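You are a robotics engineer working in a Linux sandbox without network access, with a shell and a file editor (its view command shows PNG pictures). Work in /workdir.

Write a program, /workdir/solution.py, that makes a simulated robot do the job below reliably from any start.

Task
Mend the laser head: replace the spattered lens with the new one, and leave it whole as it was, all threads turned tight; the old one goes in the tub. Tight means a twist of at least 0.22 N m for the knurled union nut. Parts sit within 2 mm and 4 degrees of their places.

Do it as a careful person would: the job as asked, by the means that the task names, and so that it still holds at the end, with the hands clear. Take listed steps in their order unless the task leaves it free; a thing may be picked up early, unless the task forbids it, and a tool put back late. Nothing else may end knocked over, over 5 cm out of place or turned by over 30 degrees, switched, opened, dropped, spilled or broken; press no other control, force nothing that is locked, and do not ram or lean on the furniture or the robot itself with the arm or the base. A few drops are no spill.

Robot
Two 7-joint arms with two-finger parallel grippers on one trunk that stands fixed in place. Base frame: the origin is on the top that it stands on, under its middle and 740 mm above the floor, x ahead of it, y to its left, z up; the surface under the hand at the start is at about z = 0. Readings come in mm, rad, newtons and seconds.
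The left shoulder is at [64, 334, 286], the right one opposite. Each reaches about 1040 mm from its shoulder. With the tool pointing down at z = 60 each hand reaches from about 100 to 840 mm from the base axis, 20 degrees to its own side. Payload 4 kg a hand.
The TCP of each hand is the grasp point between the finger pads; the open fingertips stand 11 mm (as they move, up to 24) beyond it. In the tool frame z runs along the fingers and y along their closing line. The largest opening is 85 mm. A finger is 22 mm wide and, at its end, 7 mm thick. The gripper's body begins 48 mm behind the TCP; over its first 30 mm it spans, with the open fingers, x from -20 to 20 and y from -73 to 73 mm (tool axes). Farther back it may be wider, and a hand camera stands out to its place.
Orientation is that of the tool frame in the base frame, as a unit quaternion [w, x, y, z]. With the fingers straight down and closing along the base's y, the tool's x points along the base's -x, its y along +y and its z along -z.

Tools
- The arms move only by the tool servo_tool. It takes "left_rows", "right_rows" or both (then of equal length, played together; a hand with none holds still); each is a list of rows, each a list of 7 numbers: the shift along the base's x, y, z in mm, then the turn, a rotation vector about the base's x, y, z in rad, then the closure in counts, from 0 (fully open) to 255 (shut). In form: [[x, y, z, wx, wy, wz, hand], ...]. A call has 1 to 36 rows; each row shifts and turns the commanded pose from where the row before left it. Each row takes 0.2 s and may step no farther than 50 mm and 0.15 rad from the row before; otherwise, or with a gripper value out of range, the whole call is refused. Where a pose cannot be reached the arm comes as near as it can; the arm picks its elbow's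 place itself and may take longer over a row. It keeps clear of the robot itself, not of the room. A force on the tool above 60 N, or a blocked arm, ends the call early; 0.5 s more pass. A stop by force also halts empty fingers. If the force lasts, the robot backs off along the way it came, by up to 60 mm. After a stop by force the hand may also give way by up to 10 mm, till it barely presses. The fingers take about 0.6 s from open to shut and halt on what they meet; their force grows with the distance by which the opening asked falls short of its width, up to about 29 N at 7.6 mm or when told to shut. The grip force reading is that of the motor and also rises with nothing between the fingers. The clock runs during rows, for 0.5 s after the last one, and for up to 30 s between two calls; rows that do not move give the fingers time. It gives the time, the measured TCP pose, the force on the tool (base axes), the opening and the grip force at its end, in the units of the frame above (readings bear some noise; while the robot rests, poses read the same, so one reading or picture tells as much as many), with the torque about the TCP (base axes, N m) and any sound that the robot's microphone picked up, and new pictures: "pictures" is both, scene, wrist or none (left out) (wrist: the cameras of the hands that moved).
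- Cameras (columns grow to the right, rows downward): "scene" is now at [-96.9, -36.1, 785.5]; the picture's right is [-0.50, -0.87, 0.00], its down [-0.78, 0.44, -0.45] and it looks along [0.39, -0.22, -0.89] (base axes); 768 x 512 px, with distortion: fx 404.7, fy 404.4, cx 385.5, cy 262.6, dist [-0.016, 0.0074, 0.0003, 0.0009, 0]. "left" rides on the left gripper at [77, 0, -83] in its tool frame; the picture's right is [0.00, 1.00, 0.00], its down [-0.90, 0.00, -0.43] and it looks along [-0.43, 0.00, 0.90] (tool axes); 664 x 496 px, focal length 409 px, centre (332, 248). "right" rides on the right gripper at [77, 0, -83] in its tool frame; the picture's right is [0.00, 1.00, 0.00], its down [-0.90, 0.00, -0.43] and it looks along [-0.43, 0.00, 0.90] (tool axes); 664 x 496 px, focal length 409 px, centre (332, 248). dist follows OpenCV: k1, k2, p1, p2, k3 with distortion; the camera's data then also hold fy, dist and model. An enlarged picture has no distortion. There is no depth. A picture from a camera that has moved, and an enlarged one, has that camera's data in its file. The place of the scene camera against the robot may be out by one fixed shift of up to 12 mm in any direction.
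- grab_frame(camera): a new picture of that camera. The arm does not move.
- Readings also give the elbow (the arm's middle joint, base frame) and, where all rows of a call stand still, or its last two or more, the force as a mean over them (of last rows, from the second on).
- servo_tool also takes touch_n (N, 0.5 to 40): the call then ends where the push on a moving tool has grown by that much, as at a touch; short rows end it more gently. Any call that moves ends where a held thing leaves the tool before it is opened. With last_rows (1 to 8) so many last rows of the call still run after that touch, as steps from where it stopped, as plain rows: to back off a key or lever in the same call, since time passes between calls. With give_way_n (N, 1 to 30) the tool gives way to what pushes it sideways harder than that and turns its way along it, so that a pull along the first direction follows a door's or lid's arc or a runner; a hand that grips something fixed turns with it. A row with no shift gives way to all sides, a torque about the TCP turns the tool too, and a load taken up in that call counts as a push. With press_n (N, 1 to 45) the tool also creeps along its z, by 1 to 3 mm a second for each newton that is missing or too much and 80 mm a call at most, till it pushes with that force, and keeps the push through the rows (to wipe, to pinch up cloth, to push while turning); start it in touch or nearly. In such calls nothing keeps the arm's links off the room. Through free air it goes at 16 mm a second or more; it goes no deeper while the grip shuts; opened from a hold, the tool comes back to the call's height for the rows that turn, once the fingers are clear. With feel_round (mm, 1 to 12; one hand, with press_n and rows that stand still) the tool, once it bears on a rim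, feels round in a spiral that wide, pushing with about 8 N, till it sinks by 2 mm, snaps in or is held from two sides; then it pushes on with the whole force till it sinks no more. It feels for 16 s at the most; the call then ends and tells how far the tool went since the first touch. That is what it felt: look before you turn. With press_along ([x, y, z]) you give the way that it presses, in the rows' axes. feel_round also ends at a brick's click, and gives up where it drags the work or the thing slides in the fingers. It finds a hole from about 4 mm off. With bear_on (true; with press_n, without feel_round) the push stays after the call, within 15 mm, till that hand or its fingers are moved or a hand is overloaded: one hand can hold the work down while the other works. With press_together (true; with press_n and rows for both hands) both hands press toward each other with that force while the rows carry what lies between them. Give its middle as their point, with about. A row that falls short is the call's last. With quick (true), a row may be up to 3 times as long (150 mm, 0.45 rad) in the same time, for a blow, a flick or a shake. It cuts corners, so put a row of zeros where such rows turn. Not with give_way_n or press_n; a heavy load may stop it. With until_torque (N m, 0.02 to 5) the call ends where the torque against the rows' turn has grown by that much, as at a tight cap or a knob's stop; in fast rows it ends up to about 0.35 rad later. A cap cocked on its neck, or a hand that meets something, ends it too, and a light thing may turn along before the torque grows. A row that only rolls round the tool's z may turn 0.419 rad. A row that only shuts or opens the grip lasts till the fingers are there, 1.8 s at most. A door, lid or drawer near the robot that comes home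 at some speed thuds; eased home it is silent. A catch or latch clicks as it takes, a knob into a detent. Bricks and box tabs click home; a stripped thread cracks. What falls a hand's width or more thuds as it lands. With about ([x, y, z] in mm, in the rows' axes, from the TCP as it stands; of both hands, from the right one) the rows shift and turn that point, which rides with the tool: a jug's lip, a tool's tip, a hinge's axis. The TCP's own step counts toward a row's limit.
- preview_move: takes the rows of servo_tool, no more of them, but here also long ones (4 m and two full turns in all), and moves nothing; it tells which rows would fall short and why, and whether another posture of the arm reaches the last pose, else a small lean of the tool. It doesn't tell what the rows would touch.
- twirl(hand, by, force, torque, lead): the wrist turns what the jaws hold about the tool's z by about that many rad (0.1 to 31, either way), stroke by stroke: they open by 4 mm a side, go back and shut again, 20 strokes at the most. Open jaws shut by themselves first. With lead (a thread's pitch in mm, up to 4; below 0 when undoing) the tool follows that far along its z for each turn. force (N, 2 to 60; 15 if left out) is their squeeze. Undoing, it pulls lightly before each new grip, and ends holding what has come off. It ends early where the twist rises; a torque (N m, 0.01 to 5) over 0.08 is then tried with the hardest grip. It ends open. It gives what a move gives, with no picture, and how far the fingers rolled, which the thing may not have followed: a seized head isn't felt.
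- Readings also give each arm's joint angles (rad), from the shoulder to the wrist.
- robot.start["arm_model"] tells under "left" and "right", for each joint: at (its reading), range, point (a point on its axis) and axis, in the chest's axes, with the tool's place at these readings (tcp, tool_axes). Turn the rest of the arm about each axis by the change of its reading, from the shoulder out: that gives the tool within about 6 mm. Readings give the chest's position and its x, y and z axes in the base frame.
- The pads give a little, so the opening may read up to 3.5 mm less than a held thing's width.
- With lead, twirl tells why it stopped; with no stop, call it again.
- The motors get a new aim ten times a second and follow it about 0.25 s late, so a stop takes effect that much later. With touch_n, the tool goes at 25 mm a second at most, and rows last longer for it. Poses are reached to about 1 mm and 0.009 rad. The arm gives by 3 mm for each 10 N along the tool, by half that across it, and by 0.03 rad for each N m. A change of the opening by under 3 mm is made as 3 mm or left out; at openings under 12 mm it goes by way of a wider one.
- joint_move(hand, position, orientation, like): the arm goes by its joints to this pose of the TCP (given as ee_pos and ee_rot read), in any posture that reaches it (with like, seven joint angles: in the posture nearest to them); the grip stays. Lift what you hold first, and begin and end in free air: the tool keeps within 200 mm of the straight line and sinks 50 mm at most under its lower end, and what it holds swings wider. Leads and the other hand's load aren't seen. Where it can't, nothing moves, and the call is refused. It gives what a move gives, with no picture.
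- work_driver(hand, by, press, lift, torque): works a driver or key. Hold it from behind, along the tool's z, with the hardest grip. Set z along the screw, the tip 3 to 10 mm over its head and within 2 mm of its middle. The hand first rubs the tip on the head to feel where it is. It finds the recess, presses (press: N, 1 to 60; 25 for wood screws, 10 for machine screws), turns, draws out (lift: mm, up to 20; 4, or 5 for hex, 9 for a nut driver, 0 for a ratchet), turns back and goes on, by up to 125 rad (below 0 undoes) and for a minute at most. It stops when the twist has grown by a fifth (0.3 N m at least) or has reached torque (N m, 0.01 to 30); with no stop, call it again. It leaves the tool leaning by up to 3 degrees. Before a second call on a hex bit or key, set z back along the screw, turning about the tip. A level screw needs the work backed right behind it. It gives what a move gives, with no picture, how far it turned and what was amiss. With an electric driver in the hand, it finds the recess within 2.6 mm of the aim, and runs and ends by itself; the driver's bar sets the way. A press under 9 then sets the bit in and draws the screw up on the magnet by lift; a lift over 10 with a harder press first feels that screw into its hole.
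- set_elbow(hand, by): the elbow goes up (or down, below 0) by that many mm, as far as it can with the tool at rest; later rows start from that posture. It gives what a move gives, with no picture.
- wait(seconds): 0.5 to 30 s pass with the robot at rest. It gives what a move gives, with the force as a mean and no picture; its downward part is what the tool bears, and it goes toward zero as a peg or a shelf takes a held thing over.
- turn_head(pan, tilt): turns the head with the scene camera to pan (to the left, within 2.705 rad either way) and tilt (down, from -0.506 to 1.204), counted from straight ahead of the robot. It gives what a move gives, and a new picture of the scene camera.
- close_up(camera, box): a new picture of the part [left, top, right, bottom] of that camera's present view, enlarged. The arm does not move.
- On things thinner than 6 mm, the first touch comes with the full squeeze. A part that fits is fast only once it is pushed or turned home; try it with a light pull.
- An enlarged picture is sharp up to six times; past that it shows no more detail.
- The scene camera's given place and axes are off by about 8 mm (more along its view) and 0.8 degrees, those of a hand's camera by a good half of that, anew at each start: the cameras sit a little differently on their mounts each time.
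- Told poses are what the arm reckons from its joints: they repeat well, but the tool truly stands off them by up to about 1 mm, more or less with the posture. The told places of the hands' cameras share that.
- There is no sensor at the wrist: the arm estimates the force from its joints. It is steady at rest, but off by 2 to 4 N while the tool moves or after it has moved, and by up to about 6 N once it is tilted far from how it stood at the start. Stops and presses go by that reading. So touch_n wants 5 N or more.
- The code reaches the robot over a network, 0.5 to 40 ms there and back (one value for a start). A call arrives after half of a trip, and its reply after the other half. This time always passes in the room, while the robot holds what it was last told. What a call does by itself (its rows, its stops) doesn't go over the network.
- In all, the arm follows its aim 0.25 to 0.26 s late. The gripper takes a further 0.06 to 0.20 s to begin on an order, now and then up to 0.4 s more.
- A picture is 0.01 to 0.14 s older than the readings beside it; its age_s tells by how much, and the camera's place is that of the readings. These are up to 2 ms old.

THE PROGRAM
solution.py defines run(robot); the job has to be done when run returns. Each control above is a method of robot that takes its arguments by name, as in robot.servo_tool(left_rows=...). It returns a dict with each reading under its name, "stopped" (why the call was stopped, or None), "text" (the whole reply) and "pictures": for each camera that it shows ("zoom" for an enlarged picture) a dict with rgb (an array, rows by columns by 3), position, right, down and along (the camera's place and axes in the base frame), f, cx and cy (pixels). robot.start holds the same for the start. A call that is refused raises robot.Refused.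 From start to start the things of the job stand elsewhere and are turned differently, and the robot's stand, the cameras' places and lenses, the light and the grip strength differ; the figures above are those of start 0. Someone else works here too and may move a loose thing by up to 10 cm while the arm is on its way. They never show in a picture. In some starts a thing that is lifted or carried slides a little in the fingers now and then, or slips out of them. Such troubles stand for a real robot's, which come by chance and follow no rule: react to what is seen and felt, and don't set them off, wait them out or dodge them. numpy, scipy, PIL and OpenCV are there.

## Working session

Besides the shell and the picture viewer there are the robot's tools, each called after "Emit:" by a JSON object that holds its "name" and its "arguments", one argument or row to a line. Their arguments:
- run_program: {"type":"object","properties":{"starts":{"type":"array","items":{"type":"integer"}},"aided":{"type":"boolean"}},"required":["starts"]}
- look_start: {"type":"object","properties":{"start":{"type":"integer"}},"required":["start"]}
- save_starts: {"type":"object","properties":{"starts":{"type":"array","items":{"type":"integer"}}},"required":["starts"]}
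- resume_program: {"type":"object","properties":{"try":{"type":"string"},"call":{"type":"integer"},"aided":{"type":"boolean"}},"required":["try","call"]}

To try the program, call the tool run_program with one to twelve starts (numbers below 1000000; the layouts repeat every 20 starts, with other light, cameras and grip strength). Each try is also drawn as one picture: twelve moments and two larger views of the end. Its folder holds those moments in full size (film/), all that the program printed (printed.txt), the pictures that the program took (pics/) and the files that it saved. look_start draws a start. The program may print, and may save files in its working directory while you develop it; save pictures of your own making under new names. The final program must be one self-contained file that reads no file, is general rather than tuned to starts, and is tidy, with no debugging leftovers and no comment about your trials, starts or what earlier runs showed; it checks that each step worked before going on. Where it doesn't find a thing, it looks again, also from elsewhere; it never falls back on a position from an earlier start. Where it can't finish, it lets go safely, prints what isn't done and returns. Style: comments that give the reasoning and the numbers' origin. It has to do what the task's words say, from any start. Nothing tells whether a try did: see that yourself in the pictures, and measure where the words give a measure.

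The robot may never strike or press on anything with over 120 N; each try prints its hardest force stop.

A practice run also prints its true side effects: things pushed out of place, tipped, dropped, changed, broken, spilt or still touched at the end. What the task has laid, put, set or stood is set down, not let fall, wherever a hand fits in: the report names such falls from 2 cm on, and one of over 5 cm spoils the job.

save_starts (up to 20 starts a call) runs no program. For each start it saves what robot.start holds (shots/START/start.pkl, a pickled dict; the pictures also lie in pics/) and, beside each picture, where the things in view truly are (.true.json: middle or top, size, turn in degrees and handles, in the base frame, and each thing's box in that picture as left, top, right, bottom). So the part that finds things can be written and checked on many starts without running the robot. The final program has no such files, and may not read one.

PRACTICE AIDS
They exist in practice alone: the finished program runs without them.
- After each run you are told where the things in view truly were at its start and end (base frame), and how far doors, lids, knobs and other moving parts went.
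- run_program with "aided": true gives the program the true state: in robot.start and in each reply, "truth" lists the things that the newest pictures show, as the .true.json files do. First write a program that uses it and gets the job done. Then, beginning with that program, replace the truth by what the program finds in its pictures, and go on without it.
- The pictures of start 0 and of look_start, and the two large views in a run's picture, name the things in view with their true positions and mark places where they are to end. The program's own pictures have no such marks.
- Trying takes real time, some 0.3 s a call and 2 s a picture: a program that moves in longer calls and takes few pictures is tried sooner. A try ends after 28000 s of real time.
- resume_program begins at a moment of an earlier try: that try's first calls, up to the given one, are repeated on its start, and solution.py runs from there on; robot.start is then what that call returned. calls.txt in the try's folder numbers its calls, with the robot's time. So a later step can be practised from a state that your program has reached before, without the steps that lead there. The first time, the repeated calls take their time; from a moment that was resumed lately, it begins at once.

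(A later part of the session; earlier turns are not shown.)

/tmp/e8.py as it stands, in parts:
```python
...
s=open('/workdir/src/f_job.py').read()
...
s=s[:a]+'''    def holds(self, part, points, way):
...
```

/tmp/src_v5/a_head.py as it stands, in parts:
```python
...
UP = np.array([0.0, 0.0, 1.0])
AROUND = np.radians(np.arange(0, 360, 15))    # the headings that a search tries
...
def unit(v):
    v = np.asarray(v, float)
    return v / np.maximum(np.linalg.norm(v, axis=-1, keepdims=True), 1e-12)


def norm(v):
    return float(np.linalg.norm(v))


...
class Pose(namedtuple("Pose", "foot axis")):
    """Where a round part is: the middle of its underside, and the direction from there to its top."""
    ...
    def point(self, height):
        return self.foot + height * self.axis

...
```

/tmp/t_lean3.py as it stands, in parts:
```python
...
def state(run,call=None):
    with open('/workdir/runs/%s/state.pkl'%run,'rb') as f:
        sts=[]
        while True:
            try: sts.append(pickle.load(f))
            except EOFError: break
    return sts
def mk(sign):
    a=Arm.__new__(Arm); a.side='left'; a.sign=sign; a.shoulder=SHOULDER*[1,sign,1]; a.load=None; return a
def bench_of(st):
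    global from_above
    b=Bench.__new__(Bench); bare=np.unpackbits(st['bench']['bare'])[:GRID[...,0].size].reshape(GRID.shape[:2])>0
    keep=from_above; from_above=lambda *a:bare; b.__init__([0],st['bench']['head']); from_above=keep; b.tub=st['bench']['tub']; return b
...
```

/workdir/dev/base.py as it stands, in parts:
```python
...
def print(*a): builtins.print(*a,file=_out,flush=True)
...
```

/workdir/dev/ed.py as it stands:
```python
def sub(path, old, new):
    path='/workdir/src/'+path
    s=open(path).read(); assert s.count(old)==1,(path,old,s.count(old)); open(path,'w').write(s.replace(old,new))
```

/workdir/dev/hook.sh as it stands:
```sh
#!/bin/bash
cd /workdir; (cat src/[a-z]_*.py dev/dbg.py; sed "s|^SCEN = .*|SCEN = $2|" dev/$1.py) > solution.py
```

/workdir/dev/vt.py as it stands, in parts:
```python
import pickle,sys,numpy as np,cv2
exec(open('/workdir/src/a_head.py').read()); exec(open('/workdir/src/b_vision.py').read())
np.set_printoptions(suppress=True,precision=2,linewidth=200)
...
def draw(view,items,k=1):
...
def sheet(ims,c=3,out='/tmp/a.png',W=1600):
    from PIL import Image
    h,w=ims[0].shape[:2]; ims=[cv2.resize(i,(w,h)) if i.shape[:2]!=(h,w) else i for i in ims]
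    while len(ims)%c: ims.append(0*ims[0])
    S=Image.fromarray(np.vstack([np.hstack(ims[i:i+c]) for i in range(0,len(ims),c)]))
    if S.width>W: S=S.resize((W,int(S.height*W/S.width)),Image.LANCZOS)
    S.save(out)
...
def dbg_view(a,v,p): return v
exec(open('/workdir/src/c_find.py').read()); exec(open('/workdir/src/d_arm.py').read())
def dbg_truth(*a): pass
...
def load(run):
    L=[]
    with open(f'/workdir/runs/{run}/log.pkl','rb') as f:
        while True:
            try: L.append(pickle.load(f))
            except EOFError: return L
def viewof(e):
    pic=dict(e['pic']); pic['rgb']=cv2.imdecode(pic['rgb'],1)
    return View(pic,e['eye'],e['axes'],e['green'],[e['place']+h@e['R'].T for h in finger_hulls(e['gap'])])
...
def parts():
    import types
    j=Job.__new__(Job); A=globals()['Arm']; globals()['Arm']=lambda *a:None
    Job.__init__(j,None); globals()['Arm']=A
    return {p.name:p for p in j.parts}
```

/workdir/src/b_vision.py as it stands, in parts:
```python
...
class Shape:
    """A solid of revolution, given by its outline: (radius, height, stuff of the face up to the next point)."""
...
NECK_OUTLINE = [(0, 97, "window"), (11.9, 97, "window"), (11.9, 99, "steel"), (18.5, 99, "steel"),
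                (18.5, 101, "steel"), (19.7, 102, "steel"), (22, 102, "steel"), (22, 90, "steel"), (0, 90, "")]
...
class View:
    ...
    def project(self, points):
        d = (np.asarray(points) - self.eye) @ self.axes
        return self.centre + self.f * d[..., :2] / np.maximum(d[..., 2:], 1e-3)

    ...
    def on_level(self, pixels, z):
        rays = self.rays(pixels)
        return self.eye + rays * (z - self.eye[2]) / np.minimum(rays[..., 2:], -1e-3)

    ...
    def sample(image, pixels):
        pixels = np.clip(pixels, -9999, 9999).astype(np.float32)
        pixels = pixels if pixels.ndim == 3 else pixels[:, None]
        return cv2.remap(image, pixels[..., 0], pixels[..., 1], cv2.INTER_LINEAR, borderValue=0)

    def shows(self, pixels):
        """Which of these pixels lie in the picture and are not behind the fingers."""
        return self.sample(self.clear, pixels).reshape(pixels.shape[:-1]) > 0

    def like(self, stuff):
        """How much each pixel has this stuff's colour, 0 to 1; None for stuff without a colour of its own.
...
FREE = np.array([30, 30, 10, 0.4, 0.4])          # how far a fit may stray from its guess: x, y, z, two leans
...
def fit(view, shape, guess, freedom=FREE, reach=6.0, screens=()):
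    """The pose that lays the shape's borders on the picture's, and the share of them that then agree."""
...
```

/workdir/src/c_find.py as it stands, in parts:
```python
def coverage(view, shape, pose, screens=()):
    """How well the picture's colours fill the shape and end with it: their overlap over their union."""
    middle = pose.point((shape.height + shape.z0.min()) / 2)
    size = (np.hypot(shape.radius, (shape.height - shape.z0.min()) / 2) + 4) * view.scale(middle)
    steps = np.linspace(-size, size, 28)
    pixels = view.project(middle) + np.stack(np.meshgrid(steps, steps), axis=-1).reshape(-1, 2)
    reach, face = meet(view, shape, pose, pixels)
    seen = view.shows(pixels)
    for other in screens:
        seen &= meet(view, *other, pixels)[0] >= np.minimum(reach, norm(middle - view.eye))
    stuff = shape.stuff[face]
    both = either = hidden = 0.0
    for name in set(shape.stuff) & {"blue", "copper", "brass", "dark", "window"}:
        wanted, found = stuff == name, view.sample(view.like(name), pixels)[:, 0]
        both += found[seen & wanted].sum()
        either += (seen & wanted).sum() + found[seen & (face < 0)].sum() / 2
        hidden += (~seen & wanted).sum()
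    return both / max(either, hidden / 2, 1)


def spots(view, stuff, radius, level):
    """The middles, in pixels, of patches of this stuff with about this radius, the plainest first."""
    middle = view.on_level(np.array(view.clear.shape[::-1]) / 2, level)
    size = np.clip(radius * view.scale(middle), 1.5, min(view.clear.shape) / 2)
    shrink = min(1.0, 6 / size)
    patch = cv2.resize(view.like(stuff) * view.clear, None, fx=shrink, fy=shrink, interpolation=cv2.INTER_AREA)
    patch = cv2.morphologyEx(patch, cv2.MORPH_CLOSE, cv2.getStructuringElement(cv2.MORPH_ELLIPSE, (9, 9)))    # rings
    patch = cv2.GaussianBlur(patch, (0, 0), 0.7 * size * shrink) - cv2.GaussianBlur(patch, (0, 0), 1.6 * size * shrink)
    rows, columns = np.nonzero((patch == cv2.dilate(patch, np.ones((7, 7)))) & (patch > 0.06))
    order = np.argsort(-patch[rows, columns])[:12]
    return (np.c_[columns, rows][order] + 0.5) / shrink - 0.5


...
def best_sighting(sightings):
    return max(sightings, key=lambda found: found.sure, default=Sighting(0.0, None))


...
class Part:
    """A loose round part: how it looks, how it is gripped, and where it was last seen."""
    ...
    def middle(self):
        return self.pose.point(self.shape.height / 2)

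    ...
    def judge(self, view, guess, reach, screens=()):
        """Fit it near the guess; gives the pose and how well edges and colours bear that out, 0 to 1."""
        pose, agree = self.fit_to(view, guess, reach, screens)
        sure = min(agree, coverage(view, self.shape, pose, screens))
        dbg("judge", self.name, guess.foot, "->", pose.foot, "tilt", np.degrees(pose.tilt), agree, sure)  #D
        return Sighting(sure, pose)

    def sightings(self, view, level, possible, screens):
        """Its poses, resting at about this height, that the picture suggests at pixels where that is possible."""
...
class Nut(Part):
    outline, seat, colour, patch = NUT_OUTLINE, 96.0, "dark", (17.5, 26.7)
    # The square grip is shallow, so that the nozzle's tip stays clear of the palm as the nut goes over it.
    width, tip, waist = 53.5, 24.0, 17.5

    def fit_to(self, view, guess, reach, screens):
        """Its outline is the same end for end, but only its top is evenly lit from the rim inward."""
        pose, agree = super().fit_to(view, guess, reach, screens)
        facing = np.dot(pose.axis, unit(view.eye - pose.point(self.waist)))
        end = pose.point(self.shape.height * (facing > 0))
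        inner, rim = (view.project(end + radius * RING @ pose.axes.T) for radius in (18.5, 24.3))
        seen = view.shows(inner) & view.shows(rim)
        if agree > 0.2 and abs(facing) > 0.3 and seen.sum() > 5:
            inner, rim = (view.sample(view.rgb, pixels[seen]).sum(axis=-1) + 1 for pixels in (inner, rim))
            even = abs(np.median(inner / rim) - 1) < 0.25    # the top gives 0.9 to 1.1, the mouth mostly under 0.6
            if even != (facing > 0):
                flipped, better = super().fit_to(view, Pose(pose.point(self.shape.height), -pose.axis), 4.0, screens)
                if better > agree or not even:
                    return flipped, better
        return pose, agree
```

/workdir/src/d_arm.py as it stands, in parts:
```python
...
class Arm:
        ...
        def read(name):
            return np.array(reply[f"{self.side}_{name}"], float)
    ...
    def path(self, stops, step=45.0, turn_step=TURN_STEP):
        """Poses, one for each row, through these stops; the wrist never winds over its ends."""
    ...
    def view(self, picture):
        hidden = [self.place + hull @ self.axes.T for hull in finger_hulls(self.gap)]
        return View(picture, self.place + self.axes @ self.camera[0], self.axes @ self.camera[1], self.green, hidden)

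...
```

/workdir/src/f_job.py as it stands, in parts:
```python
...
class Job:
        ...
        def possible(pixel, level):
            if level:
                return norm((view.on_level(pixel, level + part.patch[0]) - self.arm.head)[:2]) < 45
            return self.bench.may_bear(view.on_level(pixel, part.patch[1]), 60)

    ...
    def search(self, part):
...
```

View /tmp/a.png

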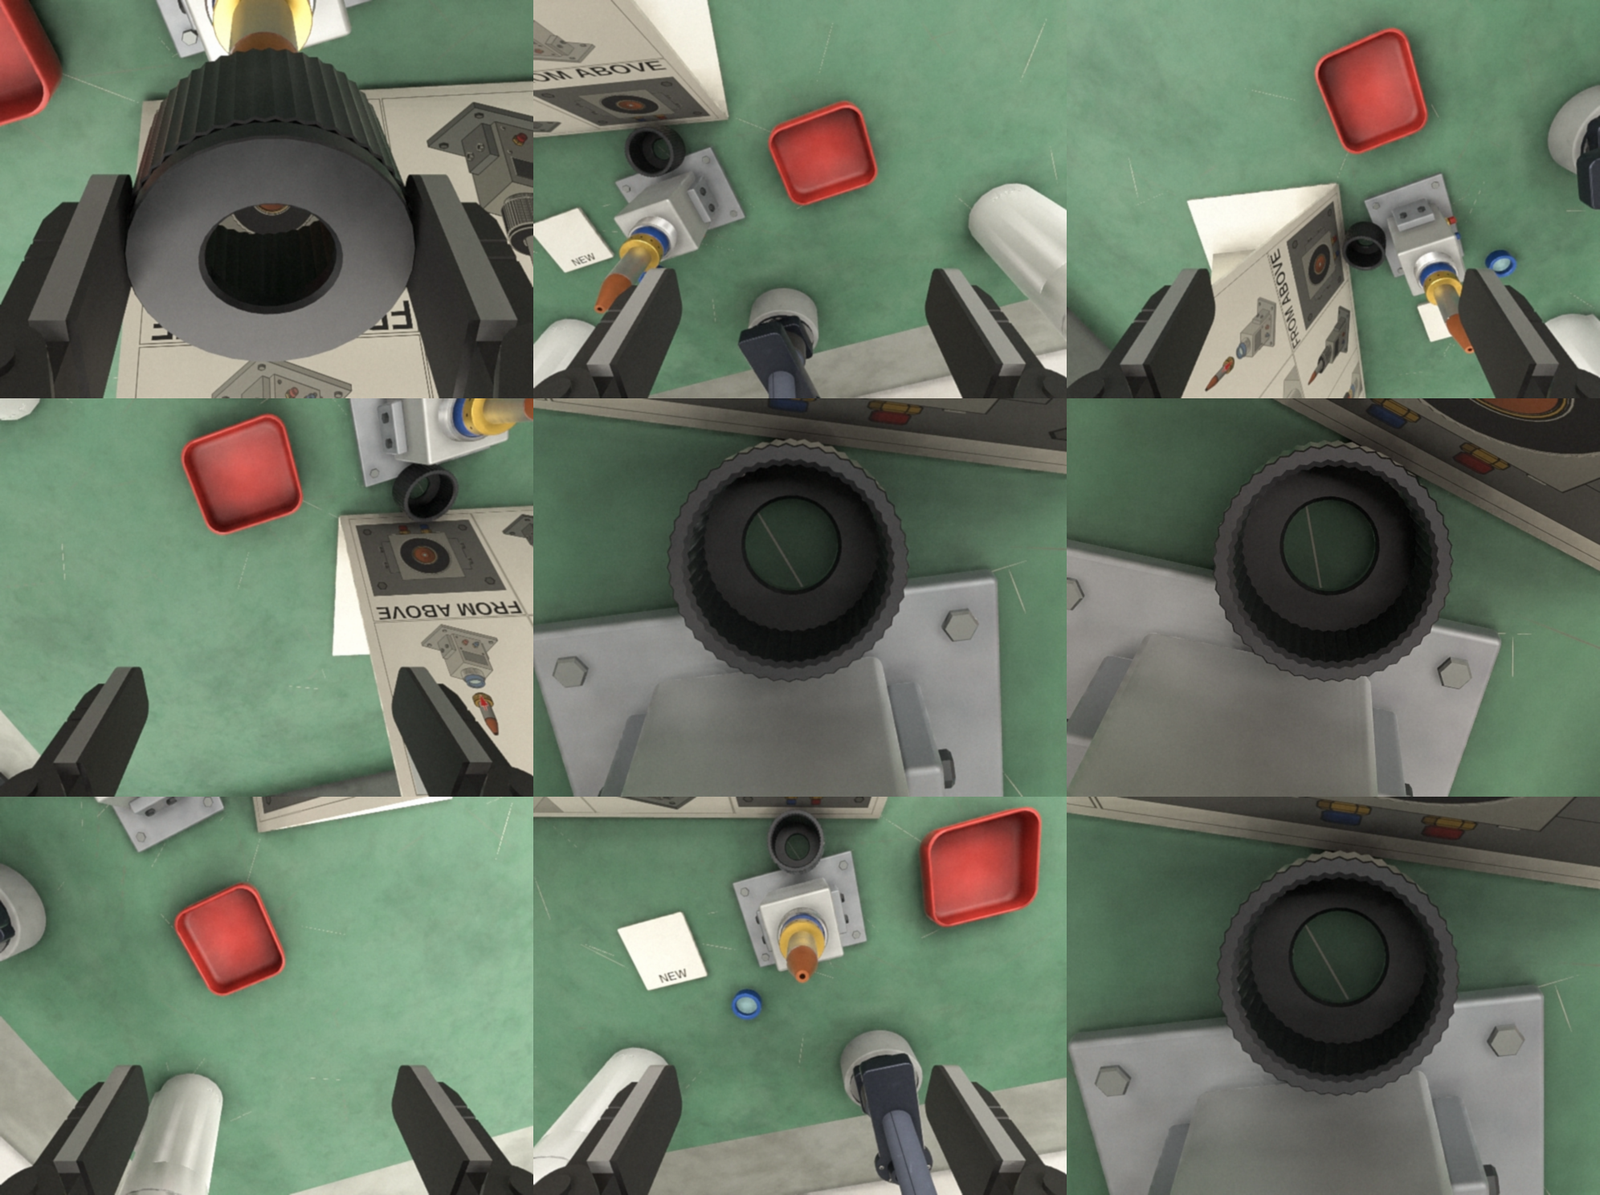

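```bash
cd /workdir; cat > /tmp/t6.py <<'EOF'
exec(open('/workdir/dev/vt.py').read())
L=load('057_start6'); P=parts(); n=P['union nut']
head=np.array([225.1,49.8,0]); scr=[(Shape(NECK_OUTLINE),Pose(head,UP))]
ax=unit([-.19,0,-1]); ims=[]
for i in (31,32,33,34,35,36,38,39,40,41,42):
    e=L[i]; v=viewof(e)
    best=None
    for a in AROUND[::3]:
        ax=unit([.19*np.cos(a),.19*np.sin(a),-1]); g=Pose(np.array([294,38,22])-17.5*ax,ax)
        p,ag=fit(v,n.shape,g,FREE,4.0,scr)
        if best is None or ag>best[1]: best=(p,ag)
    p,ag=best
    S=sorted(n.sightings(v,0.0,lambda px,l:norm((v.on_level(px,10)-head)[:2])<150,scr),key=lambda s:-s.sure)[:3]
    print(i,p.point(17.5).round(0),round(np.degrees(p.tilt)),'agree',round(ag,2),'cov',round(coverage(v,n.shape,p,scr),2),'| ',[(round(s.sure,2),s.pose.point(17.5).round(0).tolist(),round(np.degrees(s.pose.tilt))) for s in S])
    if i in (34,36,41):
        ims+= [draw(v,[(n.shape,p)]), np.dstack([v.like('dark'),v.like('hollow'),v.like('hollow')*0]).__mul__(255).astype(np.uint8)]
sheet(ims,c=2,W=1200)
EOF
python3 /tmp/t6.py
```

```text
31 [295.  37.  23.] 170 agree 0.83 cov 0.54 |  [(np.float64(0.45), [179.0, 133.0, 27.0], 82), (np.float64(0.28), [341.0, 3.0, 30.0], 47), (np.float64(0.25), [179.0, 140.0, 40.0], 82)]
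32 [295.  39.  19.] 170 agree 0.87 cov 0.59 |  [(np.float64(0.65), [217.0, 146.0, 32.0], 91), (np.float64(0.39), [221.0, 153.0, 25.0], 100), (np.float64(0.31), [340.0, 6.0, 36.0], 51)]
33 [294.  38.  21.] 170 agree 0.74 cov 0.61 |  [(np.float64(0.37), [324.0, -20.0, 35.0], 99), (np.float64(0.37), [287.0, 36.0, 33.0], 58), (np.float64(0.35), [326.0, -20.0, 32.0], 93)]
34 [295.  38.  23.] 168 agree 0.73 cov 0.37 |  [(np.float64(0.23), [335.0, 30.0, 27.0], 92), (np.float64(0.19), [327.0, 32.0, 32.0], 51), (np.float64(0.19), [334.0, 30.0, 28.0], 85)]
35 [293.  39.  21.] 167 agree 0.75 cov 0.45 |  [(np.float64(0.42), [338.0, 29.0, 28.0], 87), (np.float64(0.34), [341.0, 29.0, 33.0], 49), (np.float64(0.34), [340.0, 28.0, 34.0], 46)]
36 [294.  38.  21.] 168 agree 0.3 cov 0.22 |  [(np.float64(0.33), [331.0, 28.0, 36.0], 39), (np.float64(0.27), [342.0, 19.0, 32.0], 42), (np.float64(0.26), [345.0, 27.0, 18.0], 3)]
38 [294.  38.  25.] 171 agree 0.6 cov 0.47 |  [(np.float64(0.43), [290.0, 40.0, 25.0], 143), (np.float64(0.41), [289.0, 39.0, 20.0], 38), (np.float64(0.29), [324.0, -8.0, 26.0], 87)]
39 [294.  38.  21.] 169 agree 0.85 cov 0.44 |  [(np.float64(0.35), [240.0, 45.0, 29.0], 57), (np.float64(0.31), [240.0, 50.0, 35.0], 41), (np.float64(0.3), [233.0, 48.0, 27.0], 38)]
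40 [294.  39.  22.] 167 agree 0.74 cov 0.42 |  [(np.float64(0.42), [294.0, 39.0, 22.0], 167), (np.float64(0.42), [293.0, 36.0, 31.0], 48), (np.float64(0.41), [297.0, 41.0, 30.0], 88)]
41 [294.  39.  22.] 167 agree 0.3 cov 0.22 |  [(np.float64(0.36), [355.0, 9.0, 19.0], 24), (np.float64(0.33), [347.0, 17.0, 33.0], 48), (np.float64(0.28), [341.0, 18.0, 35.0], 48)]
42 [291.  39.  23.] 167 agree 0.54 cov 0.39 |  [(np.float64(0.43), [306.0, 32.0, 32.0], 51), (np.float64(0.38), [306.0, 32.0, 32.0], 45), (np.float64(0.35), [307.0, 33.0, 26.0], 41)]
```

View /tmp/a.png

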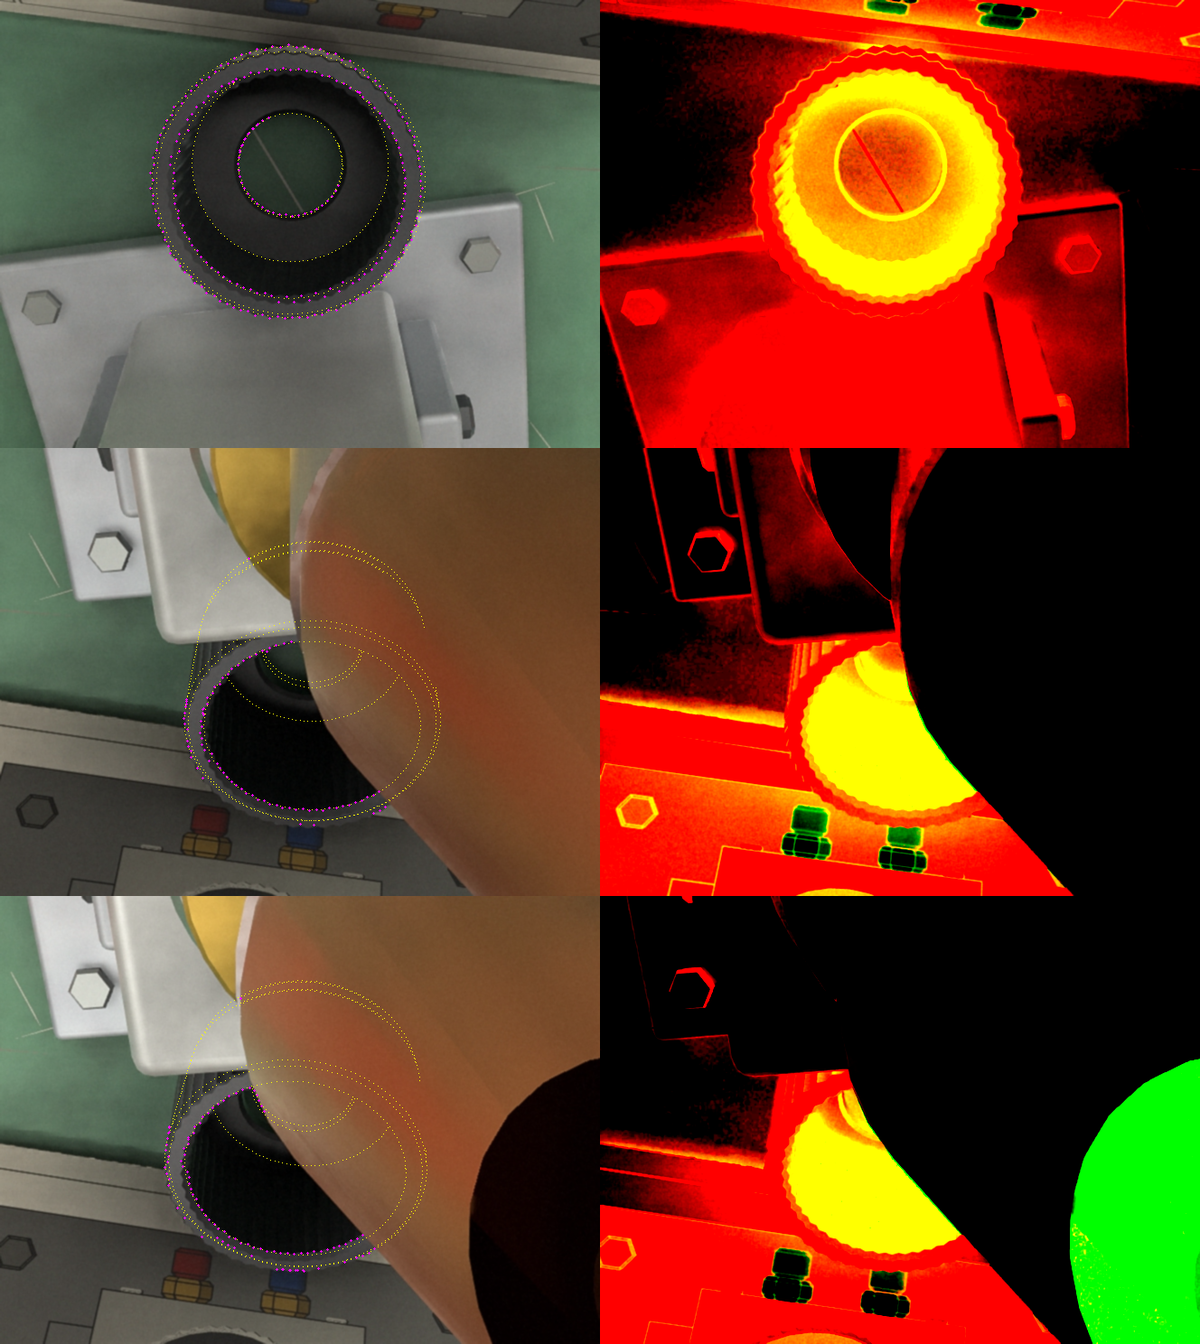

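```bash
cd /workdir; cat dev/dbg.py | head -90; nproc
```

```text
import pickle, time, traceback, builtins, sys
np.set_printoptions(suppress=True, precision=2, linewidth=250)
_out = open('out.txt', 'w'); _S = dict(t=0, truth=[], n=0, calls=0, job=None, T={})
def dbg(*a):
    builtins.print('%6.1f #%d' % (_S['t'], _S['calls']), *[round(float(x), 2) if isinstance(x, (float, np.floating)) else x for x in a], file=_out, flush=True)
_N = {'nozzle': 'welding nozzle', 'union nut': 'knurled union nut'}
def dbg_truth(tag, part, best):
    sure, pose = best
    if pose is None: return dbg(tag.upper(), part.name, 'none')
    t = [t for t in _S['truth'] if t['name'] == _N.get(part.name, part.name)]
    c = pose.point(part.shape.height / 2)
    dbg(tag.upper(), part.name, 'c', c, 'tilt', np.degrees(pose.tilt), 'sure', sure, *(['ERR', (c - t[0]['centre']).round(1), 'true tilt', t[0]['tilt']] if t else []))
def dbg_view(arm, view, picture):
    j = _S['job']; f = sys._getframe(2).f_code.co_name
    pic = dict(picture); pic['rgb'] = cv2.imencode('.jpg', picture['rgb'], [cv2.IMWRITE_JPEG_QUALITY, 97, cv2.IMWRITE_JPEG_SAMPLING_FACTOR, cv2.IMWRITE_JPEG_SAMPLING_FACTOR_444])[1]
    e = dict(pic=pic, tag=f, eye=view.eye, axes=view.axes, green=arm.green, place=arm.place, R=arm.axes, gap=arm.gap, truth=_S['truth'], side=arm.side, load=arm.load and arm.load.name, grip=arm.grip and tuple(arm.grip), poses={p.name: p.pose and tuple(p.pose) for p in j.parts}, head=arm.head, t=_S['t'])
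    with open('log.pkl', 'ab') as o: pickle.dump(e, o)
    dbg('pic', _S['n'], f); _S['n'] += 1
    return view
def dbg_job(job): _S['job'] = job
class _Proxy:
    def __init__(s, robot): s._r = robot; s.start = robot.start; s.Refused = robot.Refused
    def __getattr__(s, name):
        f = getattr(s._r, name)
        def call(**kw):
            r = f(**kw); _S['calls'] += 1
            _S['t'] = r.get('time_s', _S['t'])
            if r.get('truth') is not None:
                _S['truth'] = r['truth']
                for t in r['truth']:
                    c = np.array(t.get('centre', t.get('top'))); o = _S['T'].get(t['name']); j = _S['job']
                    held = j and j.arm.load and _N.get(j.arm.load.name, j.arm.load.name) == t['name']
                    if o is not None and not held and o[1] is False and norm(c - o[0]) > 7: dbg('MOVED', t['name'], o[0], c, t.get('tilt'), 'hand', j.arm.place)
                    _S['T'][t['name']] = (c, bool(held))
            if name == 'servo_tool':
                sd = 'left' if 'left_rows' in kw else 'right'; _S['q'] = (sd, np.array(r[sd + '_joint angles']), np.array(r[sd + '_elbow']))
                if _S.get('verbose') or ('short' in r['text'] and not r['stopped']): dbg('   q', *_S['q'], r[sd + '_ee_pos'], len(kw[sd + '_rows']), [l[:200] for l in r['text'].split('\n') if 'short' in l])
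            if r['stopped']: dbg('   stopped:', r['stopped'][:140])
            if name == 'preview_move' and 'every row' not in r['text']: dbg('   preview:', r['text'][:140])
            if name == 'servo_tool':
                for l in r['text'].split('\n'):
                    if any(w in l for w in ('sound', 'thud', 'click', 'crack', 'heard')): dbg('   ', l[:150])
            return r
        return call
def dbg_robot(robot): return _Proxy(robot)
_run = run
def run(robot):
    try: _run(robot)
    except Exception:
        dbg('CRASH', traceback.format_exc()); raise
_step = Job.step
def step(self):
    st = dict(call=_S['calls'], arms=[dict(camera=a.camera, head=a.head, green=a.green, aim=a.aim, closure=a.closure, load=a.load and a.load.name, grip=a.grip and tuple(a.grip)) for a in self.arms],
              arm=self.arms.index(self.arm), parts={p.name: (p.pose and tuple(p.pose), p.seated) for p in self.parts}, stack=[p.name for p in self.stack], tight=self.tight, laid=self.laid,
              doubted=[p.name for p in self.doubted], bench=dict(head=self.bench.head, bare=np.packbits(self.bench.bare), tub=self.bench.tub))
    with open('state.pkl', 'ab') as o: pickle.dump(st, o)
    return _step(self)
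Job.step = step
def restore(robot, run, call):
    with open('/workdir/runs/%s/state.pkl' % run, 'rb') as f:
        while True:
            st = pickle.load(f)
            if st['call'] == call: break
    robot = dbg_robot(robot); s = dict(robot.start); s['pictures'] = {c: robot.grab_frame(camera=c)['pictures'][c] for c in ('left', 'right')}; robot.start = s
    job = Job(robot); dbg_job(job); P = {p.name: p for p in job.parts}
    for a, d in zip(job.arms, st['arms']):
        a.camera, a.head, a.green, a.aim, a.closure, a.load, a.grip = d['camera'], d['head'], d['green'], d['aim'], d['closure'], P.get(d['load']), d['grip'] and Pose(*d['grip'])
    job.arm = job.arms[st['arm']]
    for n, (pose, seated) in st['parts'].items(): P[n].pose, P[n].seated = pose and Pose(*pose), seated
    job.stack, job.doubted, job.tight, job.laid = [P[n] for n in st['stack']], [P[n] for n in st['doubted']], st['tight'], st['laid']
    b = job.bench = Bench.__new__(Bench); b.head, b.tub = st['bench']['head'], st['bench']['tub']
    bare = np.unpackbits(st['bench']['bare'])[:GRID[..., 0].size].reshape(GRID.shape[:2]) > 0
    global from_above
    keep = from_above; from_above = lambda *a: bare; tub = b.tub; b.__init__([0], b.head); b.tub = tub; from_above = keep
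    job.prepare = lambda: None
    return job
2
```

```bash
cd /workdir; cat > /tmp/mkset.py <<'EOF'
exec(open('/tmp/t_lean3.py').read().split("if __name__")[0])
import glob,re,os
D=[]
for d in sorted(glob.glob('/workdir/runs/0[45][0-9]_start*')):
    run=os.path.basename(d)
    if run[:3] not in ('045','046','047','048','049','056','057') or not os.path.exists(d+'/log.pkl') or not os.path.exists(d+'/state.pkl'): continue
    txt=open(d+'/out.txt').read().split('\n'); want=[]; cur=None
    for l in txt:
        m=re.search(r"STEP load (\S.*?) \[.*\] \[(.*)\] (left|right)",l)
        if m: cur=m.group(1)=='None' and m.group(2).startswith("'union nut'")
        m=re.search(r' pic (\d+) (\w+)',l)
        if m and cur and m.group(2) in ('search','close_view'): want.append(int(m.group(1)))
    if not want: continue
    L=load(run); st=state(run)[-1]
    if len(want)>24: want=want[:12]+list(np.random.default_rng(0).choice(want[12:],12,replace=False))
    for i in want:
        e=L[i]; t=[t for t in e['truth'] if t['name']=='knurled union nut']
        D.append(dict(run=run,i=i,e=e,t=t[0] if t else None,bench=st['bench']))
    print(run,len(want))
pickle.dump(D,open('/tmp/nutset.pkl','wb')); print(len(D))
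EOF
python3 /tmp/mkset.py | tail -50 | tr '\n' ' '
```

```text
049_start10 3 049_start11 8 049_start12 3 049_start13 3 049_start14 24 049_start15 6 049_start16 3 049_start8 7 049_start9 6 056_start0 5 056_start1 3 056_start14 7 056_start17 16 056_start18 3 056_start2 3 056_start3 12 056_start5 6 056_start7 3 056_start9 3 057_start10 16 057_start11 6 057_start12 9 057_start13 10 057_start15 24 057_start16 12 057_start18 3 057_start6 24 057_start7 6 057_start8 24 057_start9 3 261 
```

```bash
cd /workdir; cat > /tmp/evnut.py <<'EOF'
exec(open('/tmp/t_lean3.py').read().split("if __name__")[0])
V=sys.argv[1]
if len(sys.argv)>2: exec(open(sys.argv[2]).read())
D=pickle.load(open('/tmp/nutset.pkl','rb')); B={}; out=[]
for d in D:
    e=d['e']; v=viewof(e); P=parts()
    if d['run'] not in B: B[d['run']]=bench_of(d)
    j=Job.__new__(Job); j.parts=list(P.values()); j.nut=P['union nut']; j.nozzle=P['nozzle']; j.bench=B[d['run']]; j.arm=mk(1); j.arm.head=e['head']; j.doubted=[j.nut]
    for n,p in e['poses'].items(): P[n].pose=p and Pose(*p)
    j.stack=[p for p in j.parts if p.pose and p.middle[2]>85 and p is not j.nut and norm((p.middle-e['head'])[:2])<10]
    t0=time.time(); S=j.sightings(v,j.nut); b=best_sighting(S); dt=time.time()-t0
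    t=d['t']; inview=bool(t) and v.shows(v.project(np.array([t['centre']],float)))[0]
    ok=bool(t) and b.pose is not None and norm(b.pose.point(17.5)-t['centre'])<15
    tiltok=ok and abs(np.degrees(b.pose.tilt)-t['tilt'])<12
    out.append((d['run'],d['i'],e['tag'],inview,ok,tiltok,float(b.sure),t and t['tilt'],dt))
pickle.dump(out,open(f'/tmp/nut_{V}.pkl','wb'))
for tag in ('search','close_view'):
    o=[x for x in out if x[2]==tag]; iv=[x for x in o if x[3]]
    print(V,tag,'n',len(o),'inview',len(iv),'right>.35',sum(x[4] and x[6]>.35 for x in iv),'right+tilt>.5',sum(x[5] and x[6]>.5 for x in iv),'>.65',sum(x[5] and x[6]>.65 for x in iv),'wrong>.35',sum((not x[4]) and x[6]>.35 for x in o),'wrong>.5',sum((not x[4]) and x[6]>.5 for x in o),'badtilt>.5',sum(x[4] and not x[5] and x[6]>.5 for x in o),'t',round(np.mean([x[8] for x in o]),2))
EOF
cat > /tmp/v1.py <<'EOF'
src=open('/workdir/src/b_vision.py').read(); s=src[src.index('def coverage'):src.index('def spots')]
exec(s.replace('wanted, found = stuff == name,','wanted, found = (stuff == name) | (stuff == "hollow") & (name == "dark"),'))
EOF
cat /tmp/v1.py > /tmp/v2.py; cat >> /tmp/v2.py <<'EOF'
_s=Part.sightings
def sightings(self,view,level,possible,screens):
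    yield from _s(self,view,level,possible,screens)
    for pixel in [p for p in spots(view,"hollow",20,level+25) if possible(p,level)][:2]:
        yield self.judge(view,Pose(view.on_level(pixel,level+35),-UP),8.0,screens)
Nut.sightings=sightings
EOF
export OMP_NUM_THREADS=1; (python3 /tmp/evnut.py v0 & python3 /tmp/evnut.py v1 /tmp/v1.py; wait; python3 /tmp/evnut.py v2 /tmp/v2.py) 2>&1 | tail
```

```text
  File "<string>", line 1, in <module>
ValueError: substring not found
v0 search n 97 inview 75 right>.35 56 right+tilt>.5 49 >.65 48 wrong>.35 17 wrong>.5 8 badtilt>.5 3 t 2.0
v0 close_view n 164 inview 129 right>.35 112 right+tilt>.5 102 >.65 94 wrong>.35 10 wrong>.5 3 badtilt>.5 1 t 2.17
Traceback (most recent call last):
  File "/tmp/evnut.py", line 3, in <module>
    if len(sys.argv)>2: exec(open(sys.argv[2]).read())
                        ~~~~^^^^^^^^^^^^^^^^^^^^^^^^^^
  File "<string>", line 1, in <module>
ValueError: substring not found
```

```bash
cd /workdir; grep -n "^def coverage\|^def spots" src/*.py; sed -i "s#src/b_vision.py#src/c_find.py#" /tmp/v1.py /tmp/v2.py; cat > /tmp/v1.py <<'EOF'
src=open('/workdir/src/b_vision.py').read()+open('/workdir/src/c_find.py').read(); s=src[src.index('def coverage'):src.index('def spots')]
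exec(s.replace('wanted, found = stuff == name,','wanted, found = (stuff == name) | (stuff == "hollow") & (name == "dark"),'))
EOF
cat /tmp/v1.py > /tmp/v2.py; cat >> /tmp/v2.py <<'EOF'
_s=Part.sightings
def sightings(self,view,level,possible,screens):
    yield from _s(self,view,level,possible,screens)
    for pixel in [p for p in spots(view,"hollow",20,level+25) if possible(p,level)][:2]:
        yield self.judge(view,Pose(view.on_level(pixel,level+35),-UP),8.0,screens)
Nut.sightings=sightings
EOF
export OMP_NUM_THREADS=1; (timeout 570 python3 /tmp/evnut.py v1 /tmp/v1.py & timeout 570 python3 /tmp/evnut.py v2 /tmp/v2.py; wait) 2>&1 | tail
```

```text
src/c_find.py:1:def coverage(view, shape, pose, screens=()):
src/c_find.py:21:def spots(view, stuff, radius, level):
v1 search n 97 inview 75 right>.35 58 right+tilt>.5 50 >.65 50 wrong>.35 16 wrong>.5 5 badtilt>.5 2 t 1.88
v1 close_view n 164 inview 129 right>.35 109 right+tilt>.5 105 >.65 99 wrong>.35 10 wrong>.5 4 badtilt>.5 1 t 2.18
```

```bash
cd /workdir; export OMP_NUM_THREADS=1; nohup python3 /tmp/evnut.py v2 /tmp/v2.py > /tmp/v2.out 2>&1 &
cat > /tmp/cmp.py <<'EOF'
import pickle,sys
R=[pickle.load(open(f'/tmp/nut_{v}.pkl','rb')) for v in sys.argv[1:]]
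for xs in zip(*R):
    x=xs[0]
    good=[y[5] and y[6]>.5 for y in xs]; fp=[(not y[4]) and y[6]>.5 for y in xs]
    if (x[3] and not all(good)) or any(fp):
        print(x[0],x[1],x[2][:5],'in' if x[3] else '--','tilt',x[7],*[('ok ' if y[5] else 'pos' if y[4] else 'BAD')+' %.2f'%y[6] for y in xs])
EOF
python3 /tmp/cmp.py v0 v1
```

```text
049_start11 23 searc in tilt 90 BAD 0.00 BAD 0.27
049_start12 19 searc in tilt 90 pos 0.39 pos 0.40
049_start14 19 searc in tilt 46 BAD 0.66 BAD 0.66
049_start14 21 close -- tilt 45 BAD 0.41 BAD 0.52
049_start14 23 searc in tilt 45 BAD 0.54 pos 0.38
049_start14 24 close in tilt 45 BAD 0.53 BAD 0.53
049_start14 25 close in tilt 45 BAD 0.52 BAD 0.56
049_start14 26 close in tilt 45 BAD 0.44 BAD 0.49
049_start14 27 searc in tilt 45 BAD 0.52 BAD 0.52
049_start14 28 close in tilt 45 BAD 0.61 BAD 0.61
049_start14 29 close in tilt 45 BAD 0.45 BAD 0.45
049_start8 19 searc -- tilt 90 BAD 0.69 BAD 0.69
056_start0 21 close in tilt 180 BAD 0.30 BAD 0.30
056_start0 22 close in tilt 180 pos 0.29 pos 0.29
056_start0 23 close in tilt 180 BAD 0.45 BAD 0.45
056_start0 24 close in tilt 180 pos 0.59 pos 0.66
056_start14 19 searc -- tilt 0 BAD 0.51 BAD 0.49
056_start14 23 searc in tilt 0 BAD 0.51 BAD 0.37
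056_start3 21 searc -- tilt 180 BAD 0.63 BAD 0.63
056_start3 25 searc in tilt 180 BAD 0.68 BAD 0.68
056_start3 27 close in tilt 180 BAD 0.00 BAD 0.00
057_start10 30 searc in tilt 0 BAD 0.38 BAD 0.38
057_start13 24 searc in tilt 90 BAD 0.37 BAD 0.36
057_start13 28 searc in tilt 90 pos 0.39 pos 0.39
057_start13 29 close in tilt 90 pos 0.28 pos 0.28
057_start13 30 close in tilt 90 ok  0.42 ok  0.33
057_start15 20 searc in tilt 0 BAD 0.25 BAD 0.25
057_start15 21 searc in tilt 0 BAD 0.32 BAD 0.39
057_start15 24 searc in tilt 0 BAD 0.22 BAD 0.32
057_start15 25 searc in tilt 0 BAD 0.49 BAD 0.49
057_start15 30 searc in tilt 0 BAD 0.20 BAD 0.20
057_start15 33 searc in tilt 0 BAD 0.00 BAD 0.00
057_start6 31 searc in tilt 169 BAD 0.21 BAD 0.22
057_start6 32 searc in tilt 169 BAD 0.31 BAD 0.31
057_start6 33 searc in tilt 169 BAD 0.37 pos 0.37
057_start6 231 searc in tilt 169 pos 0.47 pos 0.47
057_start6 36 close in tilt 169 BAD 0.00 BAD 0.00
057_start6 136 searc in tilt 169 pos 0.59 pos 0.59
057_start6 84 searc in tilt 169 pos 0.45 pos 0.45
057_start6 63 searc in tilt 169 BAD 0.48 BAD 0.48
057_start6 77 searc in tilt 169 BAD 0.38 BAD 0.38
057_start6 40 close in tilt 169 ok  0.42 ok  0.69
057_start6 144 close in tilt 169 BAD 0.00 BAD 0.24
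057_start6 232 close in tilt 169 BAD 0.00 BAD 0.18
057_start6 251 close in tilt 169 BAD 0.00 BAD 0.00
057_start8 19 searc in tilt 180 pos 0.65 ok  0.70
057_start8 20 close in tilt 180 pos 0.31 pos 0.31
057_start8 22 close in tilt 180 pos 0.42 pos 0.42
057_start8 23 close in tilt 180 pos 0.35 pos 0.33
057_start8 25 searc in tilt 180 pos 0.55 pos 0.63
057_start8 28 close in tilt 180 ok  0.50 ok  0.57
057_start8 32 close in tilt 180 pos 0.30 pos 0.30
057_start8 35 close in tilt 180 pos 0.33 pos 0.33
057_start8 127 close in tilt 180 pos 0.37 pos 0.36
057_start8 60 close in tilt 180 ok  0.45 ok  0.54
057_start8 73 close in tilt 180 pos 0.43 pos 0.33
057_start8 137 close in tilt 180 pos 0.42 pos 0.42
```

```bash
sleep 500; cat /tmp/v2.out; cd /workdir; python3 /tmp/cmp.py v0 v1 v2
```

```text
Traceback (most recent call last):
  File "/tmp/cmp.py", line 2, in <module>
    R=[pickle.load(open(f'/tmp/nut_{v}.pkl','rb')) for v in sys.argv[1:]]
                   ~~~~^^^^^^^^^^^^^^^^^^^^^^^^^^
FileNotFoundError: [Errno 2] No such file or directory: '/tmp/nut_v2.pkl'
```

```bash
sleep 200; cat /tmp/v2.out; ps aux | grep evnut | head -3; cd /workdir; python3 /tmp/cmp.py v0 v1 v2
```

```text
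v2 search n 97 inview 75 right>.35 62 right+tilt>.5 56 >.65 53 wrong>.35 15 wrong>.5 6 badtilt>.5 1 t 2.25
v2 close_view n 164 inview 129 right>.35 121 right+tilt>.5 120 >.65 109 wrong>.35 9 wrong>.5 4 badtilt>.5 0 t 2.73
agent    12994  0.0  0.0   4320  2676 ?        S    08:32   0:00 grep evnut
049_start11 23 searc in tilt 90 BAD 0.00 BAD 0.27 BAD 0.50
049_start12 19 searc in tilt 90 pos 0.39 pos 0.40 pos 0.40
049_start14 19 searc in tilt 46 BAD 0.66 BAD 0.66 BAD 0.66
049_start14 21 close -- tilt 45 BAD 0.41 BAD 0.52 BAD 0.52
049_start14 23 searc in tilt 45 BAD 0.54 pos 0.38 pos 0.38
049_start14 24 close in tilt 45 BAD 0.53 BAD 0.53 BAD 0.53
049_start14 25 close in tilt 45 BAD 0.52 BAD 0.56 BAD 0.56
049_start14 26 close in tilt 45 BAD 0.44 BAD 0.49 BAD 0.49
049_start14 27 searc in tilt 45 BAD 0.52 BAD 0.52 BAD 0.52
049_start14 28 close in tilt 45 BAD 0.61 BAD 0.61 BAD 0.61
049_start14 29 close in tilt 45 BAD 0.45 BAD 0.45 BAD 0.45
049_start8 19 searc -- tilt 90 BAD 0.69 BAD 0.69 BAD 0.69
056_start0 21 close in tilt 180 BAD 0.30 BAD 0.30 ok  0.75
056_start0 22 close in tilt 180 pos 0.29 pos 0.29 ok  0.75
056_start0 23 close in tilt 180 BAD 0.45 BAD 0.45 ok  0.60
056_start0 24 close in tilt 180 pos 0.59 pos 0.66 ok  0.81
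056_start14 19 searc -- tilt 0 BAD 0.51 BAD 0.49 BAD 0.49
056_start14 23 searc in tilt 0 BAD 0.51 BAD 0.37 BAD 0.37
056_start3 21 searc -- tilt 180 BAD 0.63 BAD 0.63 BAD 0.63
056_start3 25 searc in tilt 180 BAD 0.68 BAD 0.68 BAD 0.82
056_start3 27 close in tilt 180 BAD 0.00 BAD 0.00 BAD 0.00
057_start10 30 searc in tilt 0 BAD 0.38 BAD 0.38 BAD 0.38
057_start13 24 searc in tilt 90 BAD 0.37 BAD 0.36 BAD 0.36
057_start13 28 searc in tilt 90 pos 0.39 pos 0.39 pos 0.39
057_start13 29 close in tilt 90 pos 0.28 pos 0.28 pos 0.28
057_start13 30 close in tilt 90 ok  0.42 ok  0.33 ok  0.33
057_start15 20 searc in tilt 0 BAD 0.25 BAD 0.25 BAD 0.25
057_start15 21 searc in tilt 0 BAD 0.32 BAD 0.39 BAD 0.39
057_start15 24 searc in tilt 0 BAD 0.22 BAD 0.32 BAD 0.32
057_start15 25 searc in tilt 0 BAD 0.49 BAD 0.49 BAD 0.49
057_start15 30 searc in tilt 0 BAD 0.20 BAD 0.20 BAD 0.20
057_start15 33 searc in tilt 0 BAD 0.00 BAD 0.00 BAD 0.00
057_start6 31 searc in tilt 169 BAD 0.21 BAD 0.22 ok  0.71
057_start6 32 searc in tilt 169 BAD 0.31 BAD 0.31 ok  0.72
057_start6 33 searc in tilt 169 BAD 0.37 pos 0.37 ok  0.60
057_start6 231 searc in tilt 169 pos 0.47 pos 0.47 pos 0.47
057_start6 36 close in tilt 169 BAD 0.00 BAD 0.00 ok  0.43
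057_start6 136 searc in tilt 169 pos 0.59 pos 0.59 pos 0.59
057_start6 84 searc in tilt 169 pos 0.45 pos 0.45 pos 0.45
057_start6 63 searc in tilt 169 BAD 0.48 BAD 0.48 ok  0.56
057_start6 77 searc in tilt 169 BAD 0.38 BAD 0.38 ok  0.59
057_start6 40 close in tilt 169 ok  0.42 ok  0.69 ok  0.69
057_start6 144 close in tilt 169 BAD 0.00 BAD 0.24 ok  0.60
057_start6 232 close in tilt 169 BAD 0.00 BAD 0.18 ok  0.70
057_start6 251 close in tilt 169 BAD 0.00 BAD 0.00 ok  0.74
057_start8 19 searc in tilt 180 pos 0.65 ok  0.70 ok  0.70
057_start8 20 close in tilt 180 pos 0.31 pos 0.31 ok  0.69
057_start8 22 close in tilt 180 pos 0.42 pos 0.42 ok  0.59
057_start8 23 close in tilt 180 pos 0.35 pos 0.33 ok  0.72
057_start8 25 searc in tilt 180 pos 0.55 pos 0.63 ok  0.82
057_start8 28 close in tilt 180 ok  0.50 ok  0.57 ok  0.58
057_start8 32 close in tilt 180 pos 0.30 pos 0.30 ok  0.61
057_start8 35 close in tilt 180 pos 0.33 pos 0.33 ok  0.74
057_start8 127 close in tilt 180 pos 0.37 pos 0.36 ok  0.71
057_start8 60 close in tilt 180 ok  0.45 ok  0.54 ok  0.54
057_start8 73 close in tilt 180 pos 0.43 pos 0.33 ok  0.65
057_start8 137 close in tilt 180 pos 0.42 pos 0.42 ok  0.61
```

```bash
cd /workdir; cat > /tmp/ed3.py <<'EOF'
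exec(open('/workdir/dev/ed.py').read())
sub('c_find.py', '''        wanted, found = stuff == name, view.sample(view.like(name), pixels)[:, 0]
''', '''        wanted = np.isin(stuff, [name, "hollow"] if name == "dark" else name)
        found = view.sample(view.like(name), pixels)[:, 0]
''')
sub('c_find.py', '''    width, tip, waist = 53.5, 24.0, 17.5

''', '''    width, tip, waist = 53.5, 24.0, 17.5

    def sightings(self, view, level, possible, screens):
        """Mouth up, it shows by the black inside it, even where shadow makes all round it dark."""
        yield from super().sightings(view, level, possible, screens)
        mouths = [pixel for pixel in spots(view, "hollow", 20, level + 25) if possible(pixel, level)]
        for pixel in mouths[:2]:
            yield self.judge(view, Pose(view.on_level(pixel, level + self.shape.height), -UP), 8.0, screens)

''')
EOF
python3 /tmp/ed3.py; dev/hook.sh x13 "(4, 4, 0.75)"
```

```text
(no output)
```

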